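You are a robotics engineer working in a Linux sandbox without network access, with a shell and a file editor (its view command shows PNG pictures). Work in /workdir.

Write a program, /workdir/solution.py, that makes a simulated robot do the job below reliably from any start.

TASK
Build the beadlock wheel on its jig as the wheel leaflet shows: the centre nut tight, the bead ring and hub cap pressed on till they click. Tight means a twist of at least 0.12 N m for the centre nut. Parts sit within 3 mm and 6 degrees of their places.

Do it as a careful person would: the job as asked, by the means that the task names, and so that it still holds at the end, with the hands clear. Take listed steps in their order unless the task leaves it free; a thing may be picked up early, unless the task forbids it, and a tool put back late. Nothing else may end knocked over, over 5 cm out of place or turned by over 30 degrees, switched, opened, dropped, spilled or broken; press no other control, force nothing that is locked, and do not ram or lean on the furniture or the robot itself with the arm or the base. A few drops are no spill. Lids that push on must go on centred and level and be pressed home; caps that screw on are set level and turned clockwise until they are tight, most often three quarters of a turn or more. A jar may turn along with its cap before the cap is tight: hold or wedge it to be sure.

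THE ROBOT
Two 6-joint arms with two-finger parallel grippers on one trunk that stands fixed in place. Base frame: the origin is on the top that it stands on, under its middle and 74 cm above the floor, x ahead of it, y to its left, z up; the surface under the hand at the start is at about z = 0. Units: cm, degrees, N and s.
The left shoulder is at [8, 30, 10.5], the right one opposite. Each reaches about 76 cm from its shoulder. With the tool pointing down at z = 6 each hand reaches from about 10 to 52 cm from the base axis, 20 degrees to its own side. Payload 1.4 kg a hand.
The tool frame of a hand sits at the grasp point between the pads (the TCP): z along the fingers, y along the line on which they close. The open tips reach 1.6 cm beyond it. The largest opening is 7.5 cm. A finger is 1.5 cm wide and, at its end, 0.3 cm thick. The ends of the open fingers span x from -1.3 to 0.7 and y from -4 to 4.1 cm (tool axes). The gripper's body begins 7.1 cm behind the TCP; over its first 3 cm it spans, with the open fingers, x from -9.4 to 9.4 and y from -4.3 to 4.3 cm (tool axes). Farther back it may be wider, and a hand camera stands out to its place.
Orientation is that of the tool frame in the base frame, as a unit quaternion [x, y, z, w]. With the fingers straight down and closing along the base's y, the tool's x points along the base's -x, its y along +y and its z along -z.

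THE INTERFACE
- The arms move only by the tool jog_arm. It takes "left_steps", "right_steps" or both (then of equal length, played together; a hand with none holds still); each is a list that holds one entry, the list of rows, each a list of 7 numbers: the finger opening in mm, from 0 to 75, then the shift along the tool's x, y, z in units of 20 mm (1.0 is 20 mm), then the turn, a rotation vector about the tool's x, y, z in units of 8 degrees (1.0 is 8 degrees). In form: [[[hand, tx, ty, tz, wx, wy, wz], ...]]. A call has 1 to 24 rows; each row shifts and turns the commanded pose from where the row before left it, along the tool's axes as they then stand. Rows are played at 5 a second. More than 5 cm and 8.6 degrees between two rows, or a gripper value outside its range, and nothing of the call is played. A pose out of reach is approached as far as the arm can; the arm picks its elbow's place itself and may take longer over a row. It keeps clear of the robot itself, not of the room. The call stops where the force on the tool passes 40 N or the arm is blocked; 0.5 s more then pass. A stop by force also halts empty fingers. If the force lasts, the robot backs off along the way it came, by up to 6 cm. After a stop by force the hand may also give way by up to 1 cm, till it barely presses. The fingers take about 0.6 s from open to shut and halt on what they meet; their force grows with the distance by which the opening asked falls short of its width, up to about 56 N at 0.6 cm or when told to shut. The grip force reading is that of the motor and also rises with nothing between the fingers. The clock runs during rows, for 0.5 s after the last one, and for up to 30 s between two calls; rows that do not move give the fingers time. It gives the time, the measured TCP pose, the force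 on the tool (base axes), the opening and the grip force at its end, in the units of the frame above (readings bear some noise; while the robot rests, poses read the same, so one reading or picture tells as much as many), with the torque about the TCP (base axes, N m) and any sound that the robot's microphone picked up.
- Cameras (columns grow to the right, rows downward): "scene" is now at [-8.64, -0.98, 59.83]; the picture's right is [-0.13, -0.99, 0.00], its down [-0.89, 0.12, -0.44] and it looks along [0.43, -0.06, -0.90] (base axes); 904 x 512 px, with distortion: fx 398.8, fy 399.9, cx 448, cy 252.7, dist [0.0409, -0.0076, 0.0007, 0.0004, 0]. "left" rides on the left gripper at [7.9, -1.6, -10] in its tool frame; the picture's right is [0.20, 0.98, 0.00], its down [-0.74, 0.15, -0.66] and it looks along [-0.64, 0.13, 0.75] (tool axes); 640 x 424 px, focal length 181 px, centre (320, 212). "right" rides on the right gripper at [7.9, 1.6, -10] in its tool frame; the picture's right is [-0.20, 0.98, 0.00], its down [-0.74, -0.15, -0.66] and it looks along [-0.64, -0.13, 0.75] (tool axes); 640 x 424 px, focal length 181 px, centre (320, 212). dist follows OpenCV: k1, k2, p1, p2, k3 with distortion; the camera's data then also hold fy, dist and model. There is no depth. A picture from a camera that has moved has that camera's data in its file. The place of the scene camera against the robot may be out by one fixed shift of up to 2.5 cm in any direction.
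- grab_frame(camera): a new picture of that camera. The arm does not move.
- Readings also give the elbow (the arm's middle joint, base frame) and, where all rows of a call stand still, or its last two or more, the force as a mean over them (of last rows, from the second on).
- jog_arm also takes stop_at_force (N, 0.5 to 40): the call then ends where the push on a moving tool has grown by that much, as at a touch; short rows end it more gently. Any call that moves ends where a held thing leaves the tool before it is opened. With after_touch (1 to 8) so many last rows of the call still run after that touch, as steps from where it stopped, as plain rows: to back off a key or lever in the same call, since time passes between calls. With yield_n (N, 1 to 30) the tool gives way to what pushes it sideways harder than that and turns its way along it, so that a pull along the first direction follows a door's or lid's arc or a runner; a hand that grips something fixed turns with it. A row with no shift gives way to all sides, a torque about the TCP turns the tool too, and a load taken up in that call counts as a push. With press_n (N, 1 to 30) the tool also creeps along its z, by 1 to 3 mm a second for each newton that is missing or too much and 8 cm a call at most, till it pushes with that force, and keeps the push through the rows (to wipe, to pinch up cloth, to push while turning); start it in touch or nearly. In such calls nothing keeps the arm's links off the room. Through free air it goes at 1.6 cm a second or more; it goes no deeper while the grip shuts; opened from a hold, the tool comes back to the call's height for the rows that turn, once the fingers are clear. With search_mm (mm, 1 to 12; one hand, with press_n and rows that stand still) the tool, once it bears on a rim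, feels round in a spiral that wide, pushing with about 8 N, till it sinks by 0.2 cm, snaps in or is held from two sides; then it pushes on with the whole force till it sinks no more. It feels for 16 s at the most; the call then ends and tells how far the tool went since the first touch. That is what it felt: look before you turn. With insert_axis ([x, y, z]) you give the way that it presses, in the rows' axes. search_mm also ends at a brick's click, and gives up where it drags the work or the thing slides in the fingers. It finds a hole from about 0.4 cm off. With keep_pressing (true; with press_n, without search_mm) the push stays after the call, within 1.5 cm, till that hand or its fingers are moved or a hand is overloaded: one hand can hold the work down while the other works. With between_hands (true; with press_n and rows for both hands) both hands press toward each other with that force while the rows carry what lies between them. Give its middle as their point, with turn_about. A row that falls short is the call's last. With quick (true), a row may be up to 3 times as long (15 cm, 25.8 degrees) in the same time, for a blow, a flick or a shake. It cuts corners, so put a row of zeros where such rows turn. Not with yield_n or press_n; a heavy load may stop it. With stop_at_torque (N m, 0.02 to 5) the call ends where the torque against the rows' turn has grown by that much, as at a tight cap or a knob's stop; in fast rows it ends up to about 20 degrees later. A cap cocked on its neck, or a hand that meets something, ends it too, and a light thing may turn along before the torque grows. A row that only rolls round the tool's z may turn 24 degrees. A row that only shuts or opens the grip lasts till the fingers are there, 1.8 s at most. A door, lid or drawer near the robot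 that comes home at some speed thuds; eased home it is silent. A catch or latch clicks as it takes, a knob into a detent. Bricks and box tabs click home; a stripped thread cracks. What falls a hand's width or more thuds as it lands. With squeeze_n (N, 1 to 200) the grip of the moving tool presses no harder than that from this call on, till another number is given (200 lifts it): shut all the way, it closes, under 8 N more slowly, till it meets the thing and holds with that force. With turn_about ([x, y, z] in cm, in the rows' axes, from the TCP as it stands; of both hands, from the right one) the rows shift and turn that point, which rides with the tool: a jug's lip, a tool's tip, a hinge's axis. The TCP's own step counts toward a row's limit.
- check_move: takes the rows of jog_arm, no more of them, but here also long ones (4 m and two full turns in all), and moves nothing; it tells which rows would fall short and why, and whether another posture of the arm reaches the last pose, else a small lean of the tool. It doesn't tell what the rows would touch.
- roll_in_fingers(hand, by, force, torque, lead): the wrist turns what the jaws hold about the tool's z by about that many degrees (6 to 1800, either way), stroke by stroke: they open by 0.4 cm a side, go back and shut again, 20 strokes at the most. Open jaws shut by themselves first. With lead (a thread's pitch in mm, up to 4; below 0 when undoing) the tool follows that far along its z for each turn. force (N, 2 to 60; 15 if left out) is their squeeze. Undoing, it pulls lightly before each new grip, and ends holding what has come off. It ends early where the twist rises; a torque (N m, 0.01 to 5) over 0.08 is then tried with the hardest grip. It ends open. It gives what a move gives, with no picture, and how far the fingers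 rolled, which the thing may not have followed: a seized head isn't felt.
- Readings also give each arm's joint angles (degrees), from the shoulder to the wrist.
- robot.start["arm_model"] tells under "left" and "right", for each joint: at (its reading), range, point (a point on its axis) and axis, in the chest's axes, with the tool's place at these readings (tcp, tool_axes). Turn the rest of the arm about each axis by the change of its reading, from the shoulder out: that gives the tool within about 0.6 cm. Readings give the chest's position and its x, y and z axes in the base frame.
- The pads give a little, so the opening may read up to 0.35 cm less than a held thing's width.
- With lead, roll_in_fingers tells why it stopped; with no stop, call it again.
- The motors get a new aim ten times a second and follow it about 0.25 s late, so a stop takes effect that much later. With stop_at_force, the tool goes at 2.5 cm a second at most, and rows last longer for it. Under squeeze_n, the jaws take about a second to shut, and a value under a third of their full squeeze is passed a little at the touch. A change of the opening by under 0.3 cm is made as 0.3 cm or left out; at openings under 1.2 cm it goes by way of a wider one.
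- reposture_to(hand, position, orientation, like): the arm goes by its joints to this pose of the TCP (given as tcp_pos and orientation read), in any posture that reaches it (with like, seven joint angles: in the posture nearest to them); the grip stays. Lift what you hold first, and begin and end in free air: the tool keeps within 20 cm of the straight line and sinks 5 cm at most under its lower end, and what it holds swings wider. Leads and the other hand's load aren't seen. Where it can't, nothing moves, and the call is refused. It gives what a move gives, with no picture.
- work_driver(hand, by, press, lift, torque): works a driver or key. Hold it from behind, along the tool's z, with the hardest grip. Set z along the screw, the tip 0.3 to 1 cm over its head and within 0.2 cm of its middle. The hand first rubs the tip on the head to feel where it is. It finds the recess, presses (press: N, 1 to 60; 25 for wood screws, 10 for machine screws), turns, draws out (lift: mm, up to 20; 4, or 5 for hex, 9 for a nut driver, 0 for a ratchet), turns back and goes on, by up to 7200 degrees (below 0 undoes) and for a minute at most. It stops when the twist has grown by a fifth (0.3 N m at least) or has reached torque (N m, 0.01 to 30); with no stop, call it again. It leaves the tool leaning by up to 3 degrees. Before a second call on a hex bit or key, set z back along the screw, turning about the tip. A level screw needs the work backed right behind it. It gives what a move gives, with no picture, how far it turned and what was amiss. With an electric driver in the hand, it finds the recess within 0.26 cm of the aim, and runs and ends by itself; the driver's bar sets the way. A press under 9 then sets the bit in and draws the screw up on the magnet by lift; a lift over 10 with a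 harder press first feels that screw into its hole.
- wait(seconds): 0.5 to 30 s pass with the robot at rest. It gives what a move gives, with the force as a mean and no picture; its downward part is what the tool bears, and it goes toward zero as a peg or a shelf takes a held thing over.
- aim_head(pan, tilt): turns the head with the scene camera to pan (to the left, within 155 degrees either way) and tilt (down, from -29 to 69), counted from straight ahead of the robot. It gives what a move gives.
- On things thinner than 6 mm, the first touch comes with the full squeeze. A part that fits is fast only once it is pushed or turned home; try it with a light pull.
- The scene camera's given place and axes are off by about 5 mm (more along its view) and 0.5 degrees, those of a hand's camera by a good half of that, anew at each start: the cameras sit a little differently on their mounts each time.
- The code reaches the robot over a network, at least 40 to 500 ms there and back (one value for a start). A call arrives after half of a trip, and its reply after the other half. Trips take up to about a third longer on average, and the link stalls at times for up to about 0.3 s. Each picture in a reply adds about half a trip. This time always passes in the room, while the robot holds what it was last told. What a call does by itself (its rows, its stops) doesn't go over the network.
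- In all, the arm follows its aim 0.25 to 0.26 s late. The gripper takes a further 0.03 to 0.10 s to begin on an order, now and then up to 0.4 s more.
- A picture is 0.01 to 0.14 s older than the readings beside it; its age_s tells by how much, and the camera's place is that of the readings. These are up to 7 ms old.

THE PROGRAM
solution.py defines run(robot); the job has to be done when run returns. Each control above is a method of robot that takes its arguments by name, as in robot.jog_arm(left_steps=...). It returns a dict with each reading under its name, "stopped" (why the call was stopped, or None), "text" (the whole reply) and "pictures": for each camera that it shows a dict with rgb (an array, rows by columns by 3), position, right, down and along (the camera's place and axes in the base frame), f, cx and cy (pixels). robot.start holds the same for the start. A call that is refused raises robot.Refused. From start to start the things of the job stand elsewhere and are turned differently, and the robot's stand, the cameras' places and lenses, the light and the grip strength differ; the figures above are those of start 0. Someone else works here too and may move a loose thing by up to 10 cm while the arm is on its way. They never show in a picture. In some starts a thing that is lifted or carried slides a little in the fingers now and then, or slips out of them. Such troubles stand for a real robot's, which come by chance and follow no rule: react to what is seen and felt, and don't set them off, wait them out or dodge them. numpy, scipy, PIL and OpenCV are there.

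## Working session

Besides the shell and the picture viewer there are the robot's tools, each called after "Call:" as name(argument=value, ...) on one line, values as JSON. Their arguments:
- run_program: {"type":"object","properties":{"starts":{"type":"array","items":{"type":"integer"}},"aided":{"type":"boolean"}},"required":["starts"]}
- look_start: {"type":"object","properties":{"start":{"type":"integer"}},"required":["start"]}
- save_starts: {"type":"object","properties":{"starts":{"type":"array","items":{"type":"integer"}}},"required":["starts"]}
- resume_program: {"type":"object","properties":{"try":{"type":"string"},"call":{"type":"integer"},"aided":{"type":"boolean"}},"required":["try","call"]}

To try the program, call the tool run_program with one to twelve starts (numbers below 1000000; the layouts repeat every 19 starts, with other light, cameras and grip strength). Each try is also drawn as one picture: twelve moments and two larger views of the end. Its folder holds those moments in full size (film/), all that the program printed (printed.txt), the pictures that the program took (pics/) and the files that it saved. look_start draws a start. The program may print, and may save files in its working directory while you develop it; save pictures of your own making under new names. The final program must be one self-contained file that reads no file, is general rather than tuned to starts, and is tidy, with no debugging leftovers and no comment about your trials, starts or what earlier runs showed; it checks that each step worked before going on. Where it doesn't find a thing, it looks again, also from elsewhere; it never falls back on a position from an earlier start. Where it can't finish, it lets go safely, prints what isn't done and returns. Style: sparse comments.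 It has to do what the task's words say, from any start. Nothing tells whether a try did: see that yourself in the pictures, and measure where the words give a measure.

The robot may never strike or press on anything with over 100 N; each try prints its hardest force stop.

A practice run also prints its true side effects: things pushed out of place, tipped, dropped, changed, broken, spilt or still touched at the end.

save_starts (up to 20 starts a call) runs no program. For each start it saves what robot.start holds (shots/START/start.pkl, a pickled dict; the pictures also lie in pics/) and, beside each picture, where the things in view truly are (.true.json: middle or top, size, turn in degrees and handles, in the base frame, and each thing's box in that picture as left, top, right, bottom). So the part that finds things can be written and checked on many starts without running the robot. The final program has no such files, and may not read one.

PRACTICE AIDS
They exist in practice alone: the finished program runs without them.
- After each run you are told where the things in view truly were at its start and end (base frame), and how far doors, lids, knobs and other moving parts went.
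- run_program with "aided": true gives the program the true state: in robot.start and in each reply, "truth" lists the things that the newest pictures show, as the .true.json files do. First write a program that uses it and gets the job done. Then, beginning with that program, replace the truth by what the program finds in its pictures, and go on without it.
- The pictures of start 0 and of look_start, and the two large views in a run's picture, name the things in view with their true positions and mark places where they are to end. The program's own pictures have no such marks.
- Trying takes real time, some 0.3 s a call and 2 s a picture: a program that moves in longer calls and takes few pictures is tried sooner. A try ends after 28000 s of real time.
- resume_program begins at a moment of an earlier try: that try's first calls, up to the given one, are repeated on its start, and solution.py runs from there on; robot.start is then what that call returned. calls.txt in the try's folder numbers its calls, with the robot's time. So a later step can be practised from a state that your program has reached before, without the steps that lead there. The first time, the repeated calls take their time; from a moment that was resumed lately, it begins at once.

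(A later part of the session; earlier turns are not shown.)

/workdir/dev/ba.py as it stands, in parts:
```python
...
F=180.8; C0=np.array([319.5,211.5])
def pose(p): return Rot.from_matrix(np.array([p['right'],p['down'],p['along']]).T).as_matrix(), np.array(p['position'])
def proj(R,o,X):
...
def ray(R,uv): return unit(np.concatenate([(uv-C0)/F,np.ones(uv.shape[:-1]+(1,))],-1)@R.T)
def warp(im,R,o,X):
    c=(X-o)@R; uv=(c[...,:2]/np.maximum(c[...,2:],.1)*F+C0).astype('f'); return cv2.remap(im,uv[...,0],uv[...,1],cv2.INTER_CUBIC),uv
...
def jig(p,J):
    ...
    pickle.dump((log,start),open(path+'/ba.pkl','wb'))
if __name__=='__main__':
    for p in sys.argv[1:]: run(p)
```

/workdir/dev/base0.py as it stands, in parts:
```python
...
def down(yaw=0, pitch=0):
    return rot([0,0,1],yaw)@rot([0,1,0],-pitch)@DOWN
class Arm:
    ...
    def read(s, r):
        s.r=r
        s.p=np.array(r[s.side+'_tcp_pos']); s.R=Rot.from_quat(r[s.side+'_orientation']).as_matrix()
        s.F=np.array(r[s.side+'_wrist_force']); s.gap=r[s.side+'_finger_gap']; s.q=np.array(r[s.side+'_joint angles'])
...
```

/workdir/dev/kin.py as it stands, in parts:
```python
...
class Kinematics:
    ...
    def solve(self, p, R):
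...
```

View /workdir/v/a.png

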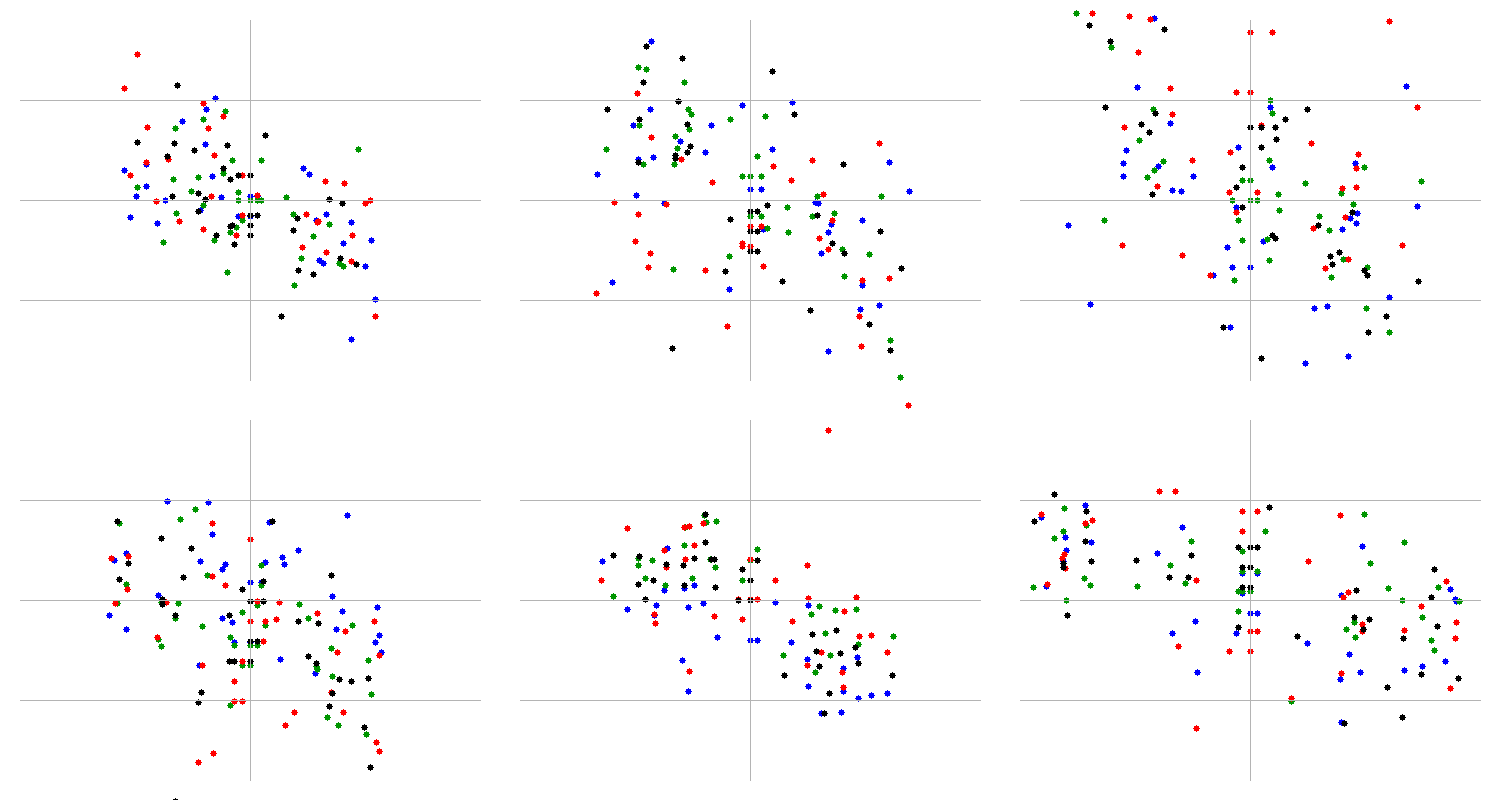

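```bash
cd /workdir; python3 - <<'E'
import sys; sys.path.insert(0,'dev')
from ba import *
from base0 import down
L=pickle.load(open('runs/009_start2/log.pkl','rb')); ims=[]
for r,ax,t,T in zip(L[:2],(0,1),([30,8,12],[30,4,12]),(down(0),down(-90))):
    p=r['pictures']['right']; R,o=pose(p)
    u,v=np.meshgrid(np.arange(-14,14,1/30),np.arange(-24,4,1/30))
    w,_=warp(p['rgb'],R,o,t+u[...,None]*T[:,ax]+v[...,None]*T[:,2]); w=(255*(w/255)**.5).astype('u1')[...,::-1].copy()
    for i in range(0,840,60):
        for j in range(0,840,60): cv2.circle(w,(i,j),4 if (i,j)==(420,720) else 2,(0,0,255),-1)
    ims.append(w)
b=np.hstack([cv2.resize(r['pictures']['right']['rgb'][::-1,::-1,::-1],(840,556)) for r in (L[0],L[-1])])
cv2.imwrite('v/a.png',np.vstack([np.hstack(ims),b]))
E
```

```text
(no output)
```

View /workdir/v/a.png

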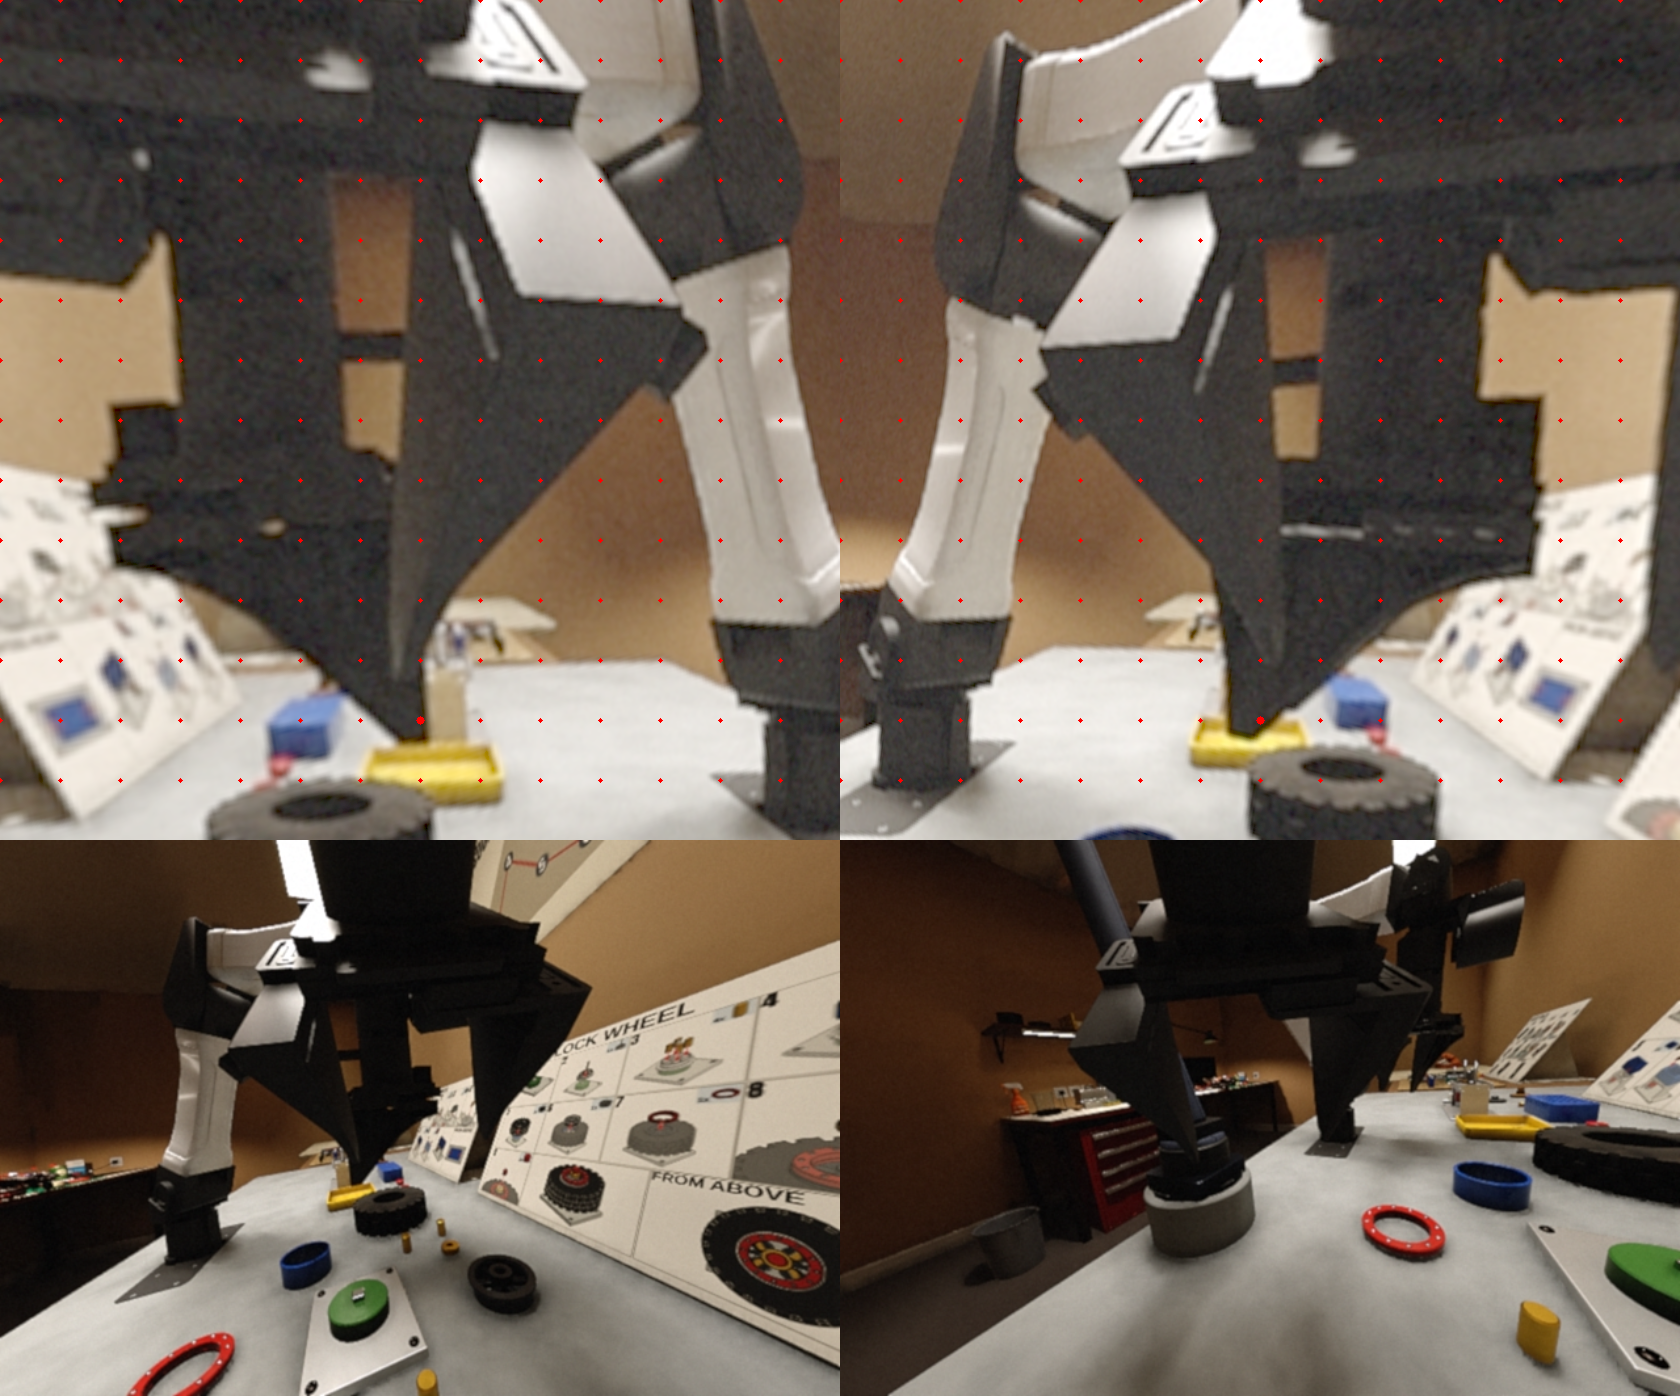

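```bash
cd /workdir; mkdir -p src
cat > src/a_geometry.py <<'E'
"""Builds the beadlock wheel on its jig. Lengths are in cm, angles in degrees, in the base frame."""
import itertools

import cv2
import numpy as np
from scipy.spatial import ConvexHull
from scipy.spatial.transform import Rotation

AHEAD, LEFT, UP = np.eye(3)


class Failure(Exception):
    """A step did not work."""


# ---------------------------------------------------------------- geometry

def norm(v):
    return np.linalg.norm(v, axis=-1)


def unit(v):
    v = np.asarray(v, float)
    return v / np.maximum(norm(v), 1e-9)[..., None]


def wrap(angle, period=360):
    return (angle + period / 2) % period - period / 2


def heading(v):
    return np.degrees(np.arctan2(v[1], v[0]))


def frame(position=(0, 0, 0), turn=(0, 0, 0)):
    """A pose from a position and a rotation vector or matrix."""
    pose = np.eye(4)
    pose[:3, :3] = turn if np.ndim(turn) == 2 else cv2.Rodrigues(np.radians(np.asarray(turn, float)))[0]
    pose[:3, 3] = position
    return pose


def inverse(pose):
    return frame(-pose[:3, :3].T @ pose[:3, 3], pose[:3, :3].T)


def apply(pose, points):
    return np.asarray(points, float) @ pose[:3, :3].T + pose[:3, 3]


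def nudged(pose, shift=(0, 0, 0), turn=(0, 0, 0)):
    """The pose shifted, and turned about its own origin, in base axes."""
    return frame(pose[:3, 3] + shift, frame(turn=turn)[:3, :3] @ pose[:3, :3])


def difference(pose, reference):
    """The shift and turn that nudge the reference into the pose."""
    turn = Rotation.from_matrix(pose[:3, :3] @ reference[:3, :3].T).as_rotvec(degrees=True)
    return pose[:3, 3] - reference[:3, 3], turn


def tilt_of(pose):
    return np.degrees(np.arccos(np.clip(pose[2, 2], -1, 1)))


def compass(count, phase=0):
    angles = np.radians(phase + np.arange(count) * 360 / count)
    return np.stack([np.cos(angles), np.sin(angles), np.zeros(count)], axis=1)


def grid(reach, step):
    """Level offsets that fill a disc."""
    ticks = np.arange(-int(reach / step), int(reach / step) + 1) * step
    offsets = np.stack(np.meshgrid(ticks, ticks, [0.0]), axis=-1).reshape(-1, 3)
    return offsets[norm(offsets) <= reach + 1e-6]


class Shape:
    """A solid made of upright tubes, each (x, y, bore radius, outer radius, bottom, top)."""

    def __init__(self, *tubes):
        self.tubes = np.array(tubes, float)
        self.radius = (norm(self.tubes[:, :2]) + self.tubes[:, 3]).max()
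        self.height = self.tubes[:, 5].max()

    def hides(self, eye, points, shrink=0.02):
        hidden = np.zeros(len(points), bool)
        rays = points - eye
        rise = np.where(np.abs(rays[:, 2]) < 1e-9, 1e-9, rays[:, 2])
        for x, y, bore, outer, bottom, top in self.tubes:
            ends = (np.array([[bottom + shrink], [top - shrink]]) - eye[2]) / rise
            first, last = np.clip(ends.min(0), 0, 1), np.clip(ends.max(0), 0, 1)
            start, flat = eye[:2] - (x, y), rays[:, :2]
            closest = np.clip(-(flat @ start) / np.maximum((flat ** 2).sum(1), 1e-9), first, last)
            near, enter, leave = (norm(start + flat * t[:, None]) for t in (closest, first, last))
            hidden |= (last > first) & (near < outer - shrink) & (np.maximum(enter, leave) > bore + shrink)
        return hidden

    def outline(self, eye, spacing):
        """Points and tangents of the edges that can be seen from the eye."""
        points, tangents = [], []
        for x, y, bore, outer, bottom, top in self.tubes:
            for radius, z in itertools.product((outer, bore) if bore else (outer,), (bottom, top)):
                spokes = compass(max(12, int(6.3 * radius / spacing)))
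                points.append(spokes * radius + (x, y, z))
                tangents.append(np.cross(UP, spokes))
            toward = eye[:2] - (x, y)
            if norm(toward) > 1.5 * outer:
                heights = np.arange(bottom + spacing, top - spacing / 2, 1.5 * spacing)
                for side in (-1, 1):
                    spoke = compass(1, heading(toward) + side * np.degrees(np.arccos(outer / norm(toward))))
                    points.append(spoke * outer + (x, y, 0) + heights[:, None] * UP)
                    tangents.append(np.tile(UP, (len(heights), 1)))
        points, tangents = np.vstack(points), np.vstack(tangents)
        seen = ~self.hides(eye, points)
        return points[seen], tangents[seen]


class Hull:
    """A convex solid."""

    def __init__(self, corners):
        self.planes = ConvexHull(corners).equations

    def hides(self, eye, points, grow=0.06):
        height = self.planes[:, :3] @ eye + self.planes[:, 3] - grow
        slope = (points - eye) @ self.planes[:, :3].T
        crossing = -height / np.where(slope == 0, 1e-9, slope)
        first = np.where(slope < 0, crossing, 0).max(1)
        return first < np.minimum(np.where(slope >= 0, crossing, 1).min(1), 1)


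E
cat > src/c_vision.py <<'E'
# ---------------------------------------------------------------- pictures

class View:
    """A picture, the pose of its camera (right, down, along) and the solids that block its sight."""

    def __init__(self, picture, pose, blockers=()):
        rgb = np.ascontiguousarray(picture["rgb"])
        self.focal = np.array([picture["f"], picture.get("fy", picture["f"])])
        self.centre = np.array([picture["cx"], picture["cy"]]) - 0.5
        if picture.get("dist") is not None:
            lens = np.array([[self.focal[0], 0, self.centre[0]], [0, self.focal[1], self.centre[1]], [0, 0, 1]])
            rgb = cv2.undistort(rgb, lens, np.array(picture["dist"], float))
        self.image = cv2.GaussianBlur(rgb.astype(np.float32), (0, 0), 0.6)
        self.size = np.array(rgb.shape[1::-1])
        self.pose, self.blockers = pose, list(blockers)

    @staticmethod
    def reported_pose(picture):
        axes = np.array([picture["right"], picture["down"], picture["along"]], float).T
        return frame(picture["position"], Rotation.from_matrix(axes).as_matrix())

    @property
    def eye(self):
        return self.pose[:3, 3]

    def project(self, points):
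        local = (points - self.eye) @ self.pose[:3, :3]
        return local[..., :2] / np.maximum(local[..., 2:], 0.1) * self.focal + self.centre

    def on_level(self, pixels, z):
        flat = (np.asarray(pixels, float) - self.centre) / self.focal
        rays = np.concatenate([flat, np.ones_like(flat[..., :1])], axis=-1) @ self.pose[:3, :3].T
        return self.eye + rays * (z - self.eye[2]) / np.minimum(rays[..., 2:], -1e-3)

    def pixel_size(self, point):
        return max((point - self.eye) @ self.pose[:3, 2], 2.0) / self.focal[0]

    def sample(self, pixels, image=None):
        image = self.image if image is None else image
        flat = pixels.reshape(-1, 2).astype(np.float32)
        rows = np.resize(flat, (len(flat) // 512 + 1, 512, 2))
        values = cv2.remap(image, rows, None, cv2.INTER_LINEAR, borderMode=cv2.BORDER_REPLICATE)
        return values.reshape(-1, *image.shape[2:])[:len(flat)].reshape(pixels.shape[:-1] + image.shape[2:])

    def shows(self, points, blockers=()):
        pixels = self.project(points)
        seen = ((pixels > 3) & (pixels < self.size - 4)).all(1)
        for solid, pose in self.blockers + list(blockers):
            back = inverse(pose)
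            seen &= ~solid.hides(apply(back, self.eye), apply(back, points))
        return seen

    def edges(self, shape, pose, blockers=(), gap=2.0):
        """The shape's visible edge points in its own frame, with their pixels and normals in the picture."""
        local, tangents = shape.outline(apply(inverse(pose), self.eye), gap * self.pixel_size(pose[:3, 3]))
        seen = self.shows(apply(pose, local), blockers)
        local, tangents = local[seen], tangents[seen]
        pixels = self.project(apply(pose, local))
        along = unit(self.project(apply(pose, local + 0.01 * tangents)) - pixels)
        return local, pixels, along[:, ::-1] * (1, -1)

    def contrast(self, pixels, normals):
        a, b = self.sample(pixels + 0.7 * normals), self.sample(pixels - 0.7 * normals)
        return norm(a - b) / np.sqrt((a + b).mean(-1) + 30)

    def agreement(self, pixels, normals):
        """From 0 to 1: how well the picture bears out these edges."""
        across, along = self.contrast(pixels, normals), self.contrast(pixels, normals[..., ::-1] * (1, -1))
        return ((across - along) / (across + along + 0.5)).mean(-1)

    def search(self, shape, pose, offsets, blockers=()):
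        """The best of the pose's shifted copies, and its agreement."""
        local, _, normals = self.edges(shape, pose, blockers)
        if len(local) < 8:
            return pose, 0.0
        skip = len(local) // 130 + 1
        scores = self.agreement(self.project(apply(pose, local[::skip]) + offsets[:, None]), normals[::skip])
        return nudged(pose, offsets[scores.argmax()]), scores.max()

    def nearest_edges(self, pixels, normals, reach):
        """How far along each normal the picture has an edge, and how sure that edge is."""
        steps = np.arange(-reach, reach + 0.01, 0.25)
        contrast = self.contrast(pixels[:, None] + normals[:, None] * steps[:, None], normals[:, None])
        contrast = cv2.GaussianBlur(contrast, (7, 1), 1.5, borderType=cv2.BORDER_REPLICATE)
        peaks = (contrast[:, 1:-1] >= contrast[:, :-2]) & (contrast[:, 1:-1] > contrast[:, 2:])
        best = (contrast[:, 1:-1] * peaks * np.exp(-1.5 * (steps[1:-1] / reach) ** 2)).argmax(1)
        rows = np.arange(len(pixels))
        before, peak, after = (contrast[rows, best + k] for k in range(3))
        fraction = np.clip((before - after) / np.minimum(before - 2 * peak + after, -1e-6) / 2, -1, 1)
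        return steps[best + 1] + 0.25 * fraction, peaks[rows, best] * peak ** 2 / (peak ** 2 + 1)

    def fit(self, shape, pose, spread, prior=None, blockers=()):
        """Fits the shape's pose to the edges. The spread's columns are the shifts and turns expected from the prior."""
        prior = pose if prior is None else prior
        spread = np.diag(spread) if np.ndim(spread) == 1 else spread
        amounts = np.linalg.lstsq(spread, np.concatenate(difference(pose, prior)), rcond=1e-6)[0]
        for reach in (2.5, 2.0, 1.5, 1.5, 1.25, 1.25):
            local, pixels, normals = self.edges(shape, pose, blockers, 1.5)
            if len(local) < 8:
                return pose, 0.0
            misses, weights = self.nearest_edges(pixels, normals, reach)
            weights = weights / (1 + (misses / (0.4 * reach)) ** 2) / 0.6 ** 2
            moved = [self.project(apply(nudged(pose, d[:3], d[3:]), local)) for d in np.eye(6) * 0.01]
            slopes = ((np.array(moved) - pixels) * normals).sum(-1).T / 0.01 @ spread
            stiffness = slopes.T @ (slopes * weights[:, None]) + np.eye(len(amounts))
            amounts += np.linalg.solve(stiffness, slopes.T @ (weights * misses) - amounts)
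            pose = nudged(prior, *(spread @ amounts).reshape(2, 3))
        _, pixels, normals = self.edges(shape, pose, blockers, 1.5)
        return pose, self.agreement(pixels, normals) if len(pixels) else 0.0


E
cat > dev/lib.py <<'E'
import glob,pickle,sys
import numpy as np
np.set_printoptions(precision=2, suppress=True, linewidth=200)
for _f in sorted(glob.glob('/workdir/src/*.py')): exec(compile(open(_f).read(),_f,'exec'))
def overlay(view,items,size=500,box=None,pad=8,gamma=.7):
    pix=[view.edges(s,p,gap=2)[1] for s,p in items]
    if box is None:
        a=np.vstack(pix); c=(a.min(0)+a.max(0))/2; h=(a.max(0)-a.min(0)).max()/2+pad
    else: c,h=np.array(box[:2]),box[2]
    k=size/2/h; M=np.array([[k,0,size/2-k*c[0]],[0,k,size/2-k*c[1]]])
    im=cv2.warpAffine(view.image,M,(size,size),flags=cv2.INTER_CUBIC); im=(255*(np.clip(im,0,255)/255)**gamma).astype('u1')[...,::-1].copy()
    for px,col in zip(pix,[(255,255,0),(255,0,255),(0,255,0),(0,0,255)]*9):
        for u in px: cv2.circle(im,tuple(np.round((u-c)*k+size/2).astype(int).tolist()),1,col,-1)
    return im
def sheet(ims,cols,out):
    ims=list(ims)
    while len(ims)%cols: ims.append(ims[0]*0)
    cv2.imwrite(out,np.vstack([np.hstack(ims[i:i+cols]) for i in range(0,len(ims),cols)]))
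def label(im,t):
    cv2.putText(im,t,(3,14),0,0.45,(0,0,0),3); cv2.putText(im,t,(3,14),0,0.45,(0,255,255),1); return im
E
cat > dev/geo1.py <<'E'
from lib import *
from scipy.optimize import minimize
L=sum((pickle.load(open(f'/workdir/runs/{d}/log.pkl','rb')) for d in ('005_start9','006_start9','006_start17')),[])
M={'rear rim half':(lambda a:Shape((0,0,0,3,0,a[0]),(0,0,a[1],a[2],a[0],a[3]),(0,0,0,a[1]+.05,a[0],a[4]),(0,0,0,a[5],a[4],a[10]),(0,0,0,a[6],a[3],6.55),*[(*(a[7]*c[:2]),a[8],a[9],a[4],a[3]) for c in compass(4,45)]),[.25,2.25,2.4,1.8,1.0,.65,.37,1.5,.66,.8,1.8],85),
'front rim half':(lambda a:Shape((0,0,a[0],2.95,a[1],a[2]),(0,0,a[0],a[3],0,a[2]),(0,0,a[4],a[5],a[6],2.0)),[2.2,1.6,1.8,2.4,.5,.95,.3],0),
'centre nut':(lambda a:Shape((0,0,a[0],a[1],a[2],a[3])),[.4,.98,.2,.98],0),
'hub cap':(lambda a:Shape((0,0,0,.75,0,a[0])),[1.1],0),
'inner ring':(lambda a:Shape((0,0,a[0],2.65,0,a[1])),[2.45,2.6],0),
'bead ring':(lambda a:Shape((0,0,a[0],2.85,a[1],a[2]),(0,0,a[0],2.15,0,a[2])),[2.0,.4,.8],0),
'crawler tyre':(lambda a:Shape((0,0,a[0],a[1],0,4)),[2.75,6.0],0)}
ims=[]
for n,(mk,a,yaw) in M.items():
    vs=[];a=np.array(a)
    for m,c,p in L:
        if m!=n: continue
        v=View(p,View.reported_pose(p)); P=frame([c[0],c[1],0],[0,0,yaw])
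        best=max((v.search(mk(a),nudged(P,[0,0,dz]),grid(1.8,.06)) for dz in(-.6,-.3,0,.3,.6)),key=lambda r:r[1])
        P,s=best
        for _ in range(3): P,s=v.fit(mk(a),P,[1,1,1,3,3,3*(yaw!=0)])
        if s>.15 and v.shows(P[None,:3,3])[0]: vs.append([v,P])
    def sc(a):
        return np.mean([v.agreement(*v.edges(mk(a),P,gap=1)[1:])+.05*v.contrast(*v.edges(mk(a),P,gap=1)[1:]).mean() for v,P in vs])
    for it in range(5):
        for j in range(len(a)):
            c=[a+np.eye(len(a))[j]*d for d in np.arange(-.08,.081,.01)]; a=c[np.argmax([sc(x) for x in c])]
        for e in vs: e[1]=e[0].fit(mk(a),e[1],[1,1,1,3,3,3*(yaw!=0)])[0]
    print(n,a,round(sc(a),2),[round(heading(P[:,0])) for v,P in vs])
    ims+=[overlay(v,[(mk(a),P)],380)[::-1,::-1] for v,P in vs]
sheet(ims,5,'/workdir/v/a.png')
E
cd dev; time python3 geo1.py
```

```text
rear rim half [0.38 2.23 2.34 1.79 0.93 0.75 0.38 1.49 0.65 0.8  1.83] 0.83 [85, 85, 85]
front rim half [2.24 1.7  1.74 2.29 0.53 0.93 0.04] 0.59 [0, 0, 0]
centre nut [0.41 0.98 0.2  0.93] 0.95 [0, 0, 0]
hub cap [1.04] 0.79 [0, 0, 0]
inner ring [2.45 2.51] 0.76 [0, 0, 0]
bead ring [2.08 0.66 0.82] 0.82 [0, 0]
crawler tyre [2.81 6.14] 0.8 [0]
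real	1m4.474s
user	1m3.773s
sys	0m0.727s
```

View /workdir/v/a.png

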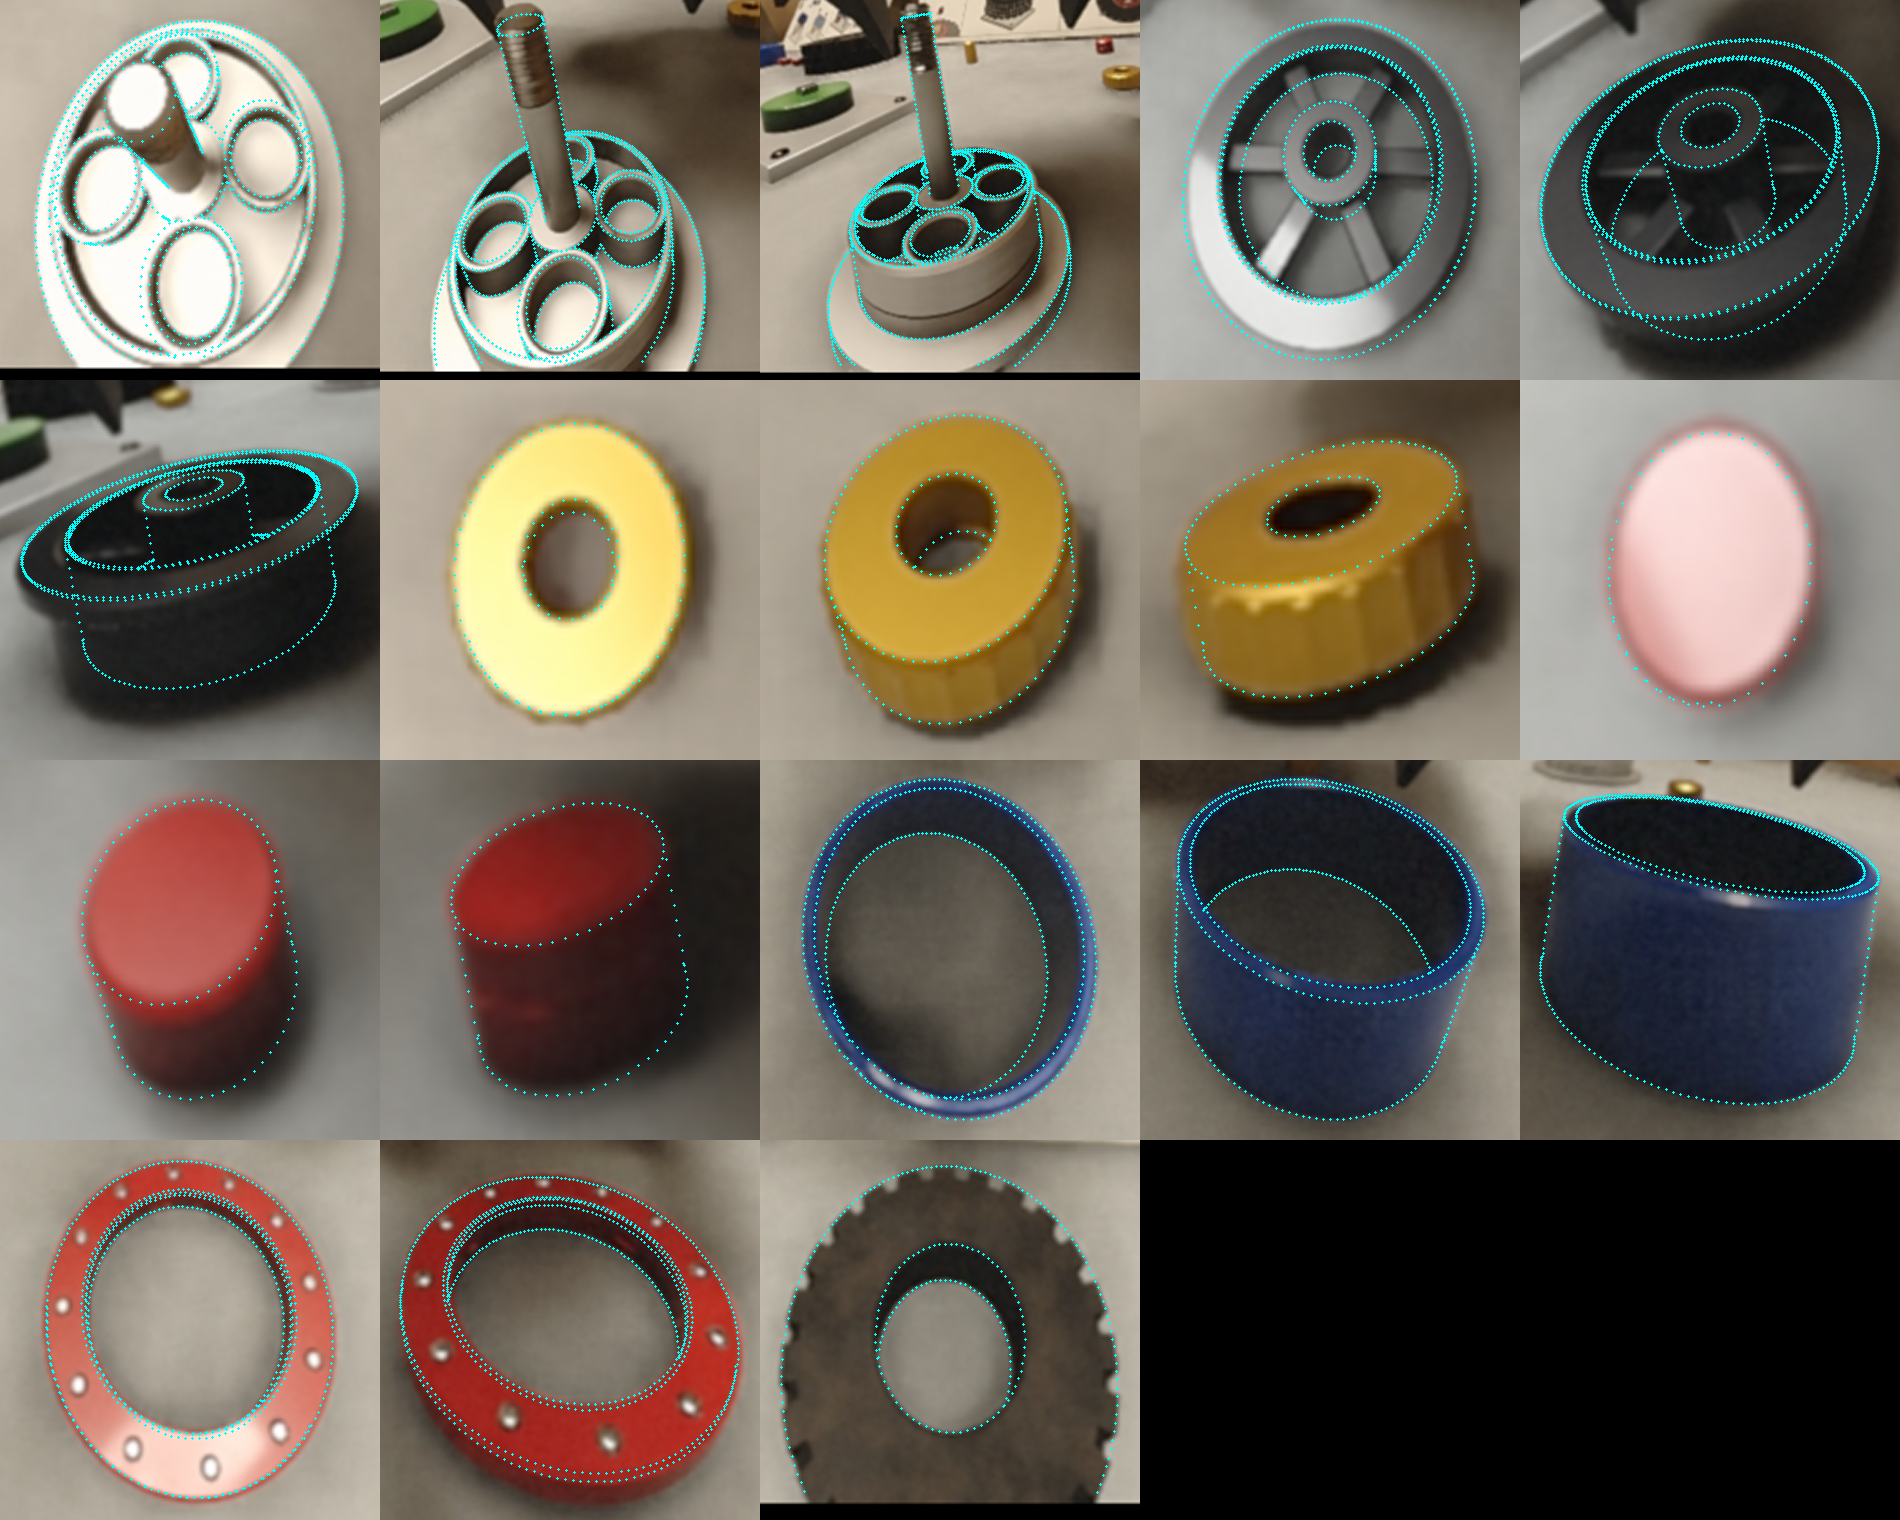

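```bash
cd /workdir/dev; cat > geo2.py <<'E'
from lib import *
import ba
def load(s):
    log,start=pickle.load(open(f'/workdir/runs/007_start{s}/ba.pkl','rb'))
    log=[e for e in log if e['nf']>40]
    A=np.zeros((4,3,3)); b=np.zeros((4,3))
    for e in log:
        e['sc']=ba.jig(e['pic'],0)
        for k,uv in e['sc'].items():
            d=ba.ray(e['R'],uv); M=np.eye(3)-np.outer(d,d); A[k]+=M; b[k]+=M@e['o']
    X=np.linalg.solve(A,b[...,None])[...,0]; Y=np.array([[a*3.4,b*4.4,0] for a in(1,-1) for b in (1,-1)])
    Xc=X-X.mean(0); R=Rotation.align_vectors(Y,Xc)[0].as_matrix(); k=np.sqrt((Y**2).sum()/(Xc**2).sum())
    print('screws',(k*Xc@R.T).round(3).tolist())
    for e in log: e['P']=frame(k*R@(e['o']-X.mean(0))+[24.7,-2.1,.85],R@e['R']); e['v']=View(e['pic'],e['P'])
    return log,start
if __name__=='__main__':
  maps={}
  for s in (4,6):
    log,start=load(s); vs=[e['v'] for e in log if e['n']=='rand']
    S={'brass weight':Shape((0,0,0,.6,0,2.2)),'inner ring':Shape((0,0,2.45,2.65,0,2.6)),'bead ring':Shape((0,0,2,2.85,.3,.8)),'front rim half':Shape((0,0,2.2,2.95,1.7,2)),'rear rim half':Shape((0,0,0,3,0,.3),(0,0,2.2,2.4,.3,1.8),(0,0,0,.38,1,6.6)),'centre nut':Shape((0,0,.4,1,.2,1)),'hub cap':Shape((0,0,0,.75,0,1.1)),'crawler tyre':Shape((0,0,2.75,6,0,4)),'jig':Shape((0,0,0,2.4,.8,2.3))}
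    for t in start['truth']+[dict(name='jig',centre=[24.7,-2.1,0])]:
        if t['name'] not in S: continue
        sh=S[t['name']]; P=frame([*t['centre'][:2],0]); use=[v for v in vs if norm(v.eye-P[:3,3])<36 and v.shows(P[None,:3,3])[0] and (v.project(P[:3,3])[1]<200 or abs(v.project(P[:3,3])[0]-320)>150)]
        if len(use)<5: continue
        if t['name']!='jig':
          for off in (grid(1,.08),grid(.1,.015)):
            tot=0
            for v in use:
                l,_,n=v.edges(sh,P); tot=tot+v.agreement(v.project(apply(P,l)+off[:,None]),n)
            P=nudged(P,off[tot.argmax()])
        print(s,t['name'],t['centre'][:2],P[:2,3]-t['centre'][:2],len(use))
        r,z=np.meshgrid(np.arange(0,3.6,.025),np.arange(-.3,3.3,.025)+(t['name']=='crawler tyre')*1); c=compass(40); m=0
        for v in use:
            X=P[:3,3]+r[...,None,None]*c+z[...,None,None]*UP
            n=unit(v.project(P[:3,3]+c+UP+.01*np.cross(UP,c))-v.project(P[:3,3]+c+UP))[:,::-1]*(1,-1)
            m=m+np.sqrt(v.contrast(v.project(X),n)).mean(-1)
        maps[t['name']]=maps.get(t['name'],0)+m
  ims=[]
  for n,m in maps.items():
    from scipy.ndimage import maximum_filter
    pk=np.argwhere((m==maximum_filter(m,9))&(m>np.percentile(m,75))); print(n,[(round(j*.025,2),round(i*.025-.3,2)) for i,j in pk.tolist()])
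    im=cv2.applyColorMap(cv2.resize((255*(m-m.min())/np.ptp(m)).astype('u1')[::-1],(360,360)),cv2.COLORMAP_TURBO)
    for i in range(0,360,50):
        for j in range(30,360,50): cv2.circle(im,(i,j),1,(255,255,255),-1)
    ims.append(label(im,n))
  sheet(ims,5,'/workdir/v/a.png')
E
time python3 geo2.py
```

```text
screws [[3.398, 4.397, 0.001], [3.403, -4.4, -0.001], [-3.4, 4.402, -0.001], [-3.401, -4.399, 0.001]]
4 rear rim half [16.8, -18.3] [ 0.46 -0.95] 22
4 brass weight [36.7, -10.8] [ 0.32 -1.02] 25
4 brass weight [41.0, -13.5] [ 0.33 -0.98] 19
4 brass weight [29.3, 7.8] [ 0.46 -0.96] 38
4 brass weight [22.4, 8.5] [ 0.46 -0.96] 42
4 inner ring [4.7, 10.9] [ 0.46 -0.96] 8
4 crawler tyre [39.0, 4.3] [ 0.32 -0.96] 16
4 front rim half [22.3, -31.4] [ 0.38 -0.61] 8
4 bead ring [33.7, 20.1] [ 0.55 -0.89] 18
4 centre nut [29.6, -17.8] [ 0.43 -0.97] 34
4 hub cap [32.4, -13.6] [ 0.46 -0.96] 33
4 jig [24.7, -2.1] [0. 0.] 47
screws [[3.396, 4.399, 0.0], [3.401, -4.403, -0.0], [-3.398, 4.403, -0.0], [-3.398, -4.4, 0.0]]
6 rear rim half [18.5, 16.5] [ 0.56 -0.89] 22
6 brass weight [31.4, -1.3] [ 0.46 -0.96] 41
6 brass weight [19.6, -8.9] [ 0.46 -0.96] 46
6 brass weight [13.5, -13.0] [ 0.46 -0.96] 26
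6 brass weight [6.1, -15.3] [ 0.52 -0.88] 14
6 inner ring [37.9, 24.4] [ 0.41 -0.97] 5
6 crawler tyre [35.9, 12.6] [ 0.32 -1.02] 20
6 front rim half [41.4, -1.5] [ 0.17 -1.05] 19
6 bead ring [33.9, -16.1] [ 0.46 -0.95] 28
6 centre nut [19.5, 8.7] [ 0.43 -0.97] 43
6 hub cap [14.3, -1.0] [ 0.46 -0.95] 39
6 jig [24.7, -2.1] [0. 0.] 49
rear rim half [(0.0, -0.07), (3.0, 0.15), (2.38, 0.28), (0.5, 0.38), (0.05, 0.75), (0.43, 0.95), (0.0, 1.3), (0.75, 1.48), (2.15, 1.57), (0.38, 1.65), (0.88, 1.7), (1.75, 1.95), (1.38, 2.23), (1.1, 2.3)]
brass weight [(0.03, -0.3), (0.6, 0.23), (0.62, 1.23), (0.0, 1.6), (0.55, 2.13), (0.0, 2.63)]
inner ring [(2.6, -0.02), (0.0, 0.6), (1.0, 1.15), (0.0, 1.75), (2.68, 2.45), (2.43, 2.55), (1.5, 3.25)]
crawler tyre [(2.43, -0.3), (2.3, -0.2), (2.1, -0.05), (0.12, 0.88), (0.5, 1.15), (0.0, 1.4), (2.73, 2.98)]
front rim half [(2.45, 0.18), (0.0, 0.3), (3.38, 1.1), (0.0, 1.45), (0.35, 1.65), (0.0, 1.82), (2.98, 1.85), (0.7, 1.9), (2.27, 1.9), (0.38, 2.1), (1.0, 2.18), (2.55, 2.18), (0.0, 2.28), (1.75, 2.6), (0.0, 2.75), (0.33, 2.88), (0.83, 3.15), (0.5, 3.25), (0.03, 3.28), (0.3, 3.28)]
bead ring [(2.12, -0.02), (2.78, 0.23), (2.53, 0.4), (1.73, 0.43), (2.88, 0.8), (2.02, 0.85), (2.48, 1.2), (0.0, 1.65), (0.0, 2.25), (0.5, 2.33)]
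centre nut [(0.85, -0.07), (0.0, -0.05), (0.35, 0.28), (1.12, 0.4), (0.68, 0.43), (1.07, 0.93), (0.4, 0.98), (0.0, 1.28)]
hub cap [(0.73, 0.1), (0.0, 0.35), (0.73, 1.05), (0.1, 1.72)]
jig [(2.5, 0.9), (0.0, 2.05), (2.48, 2.08), (0.53, 2.6), (0.03, 3.28), (0.9, 3.28)]
real	1m1.496s
user	1m2.178s
sys	0m3.110s
```

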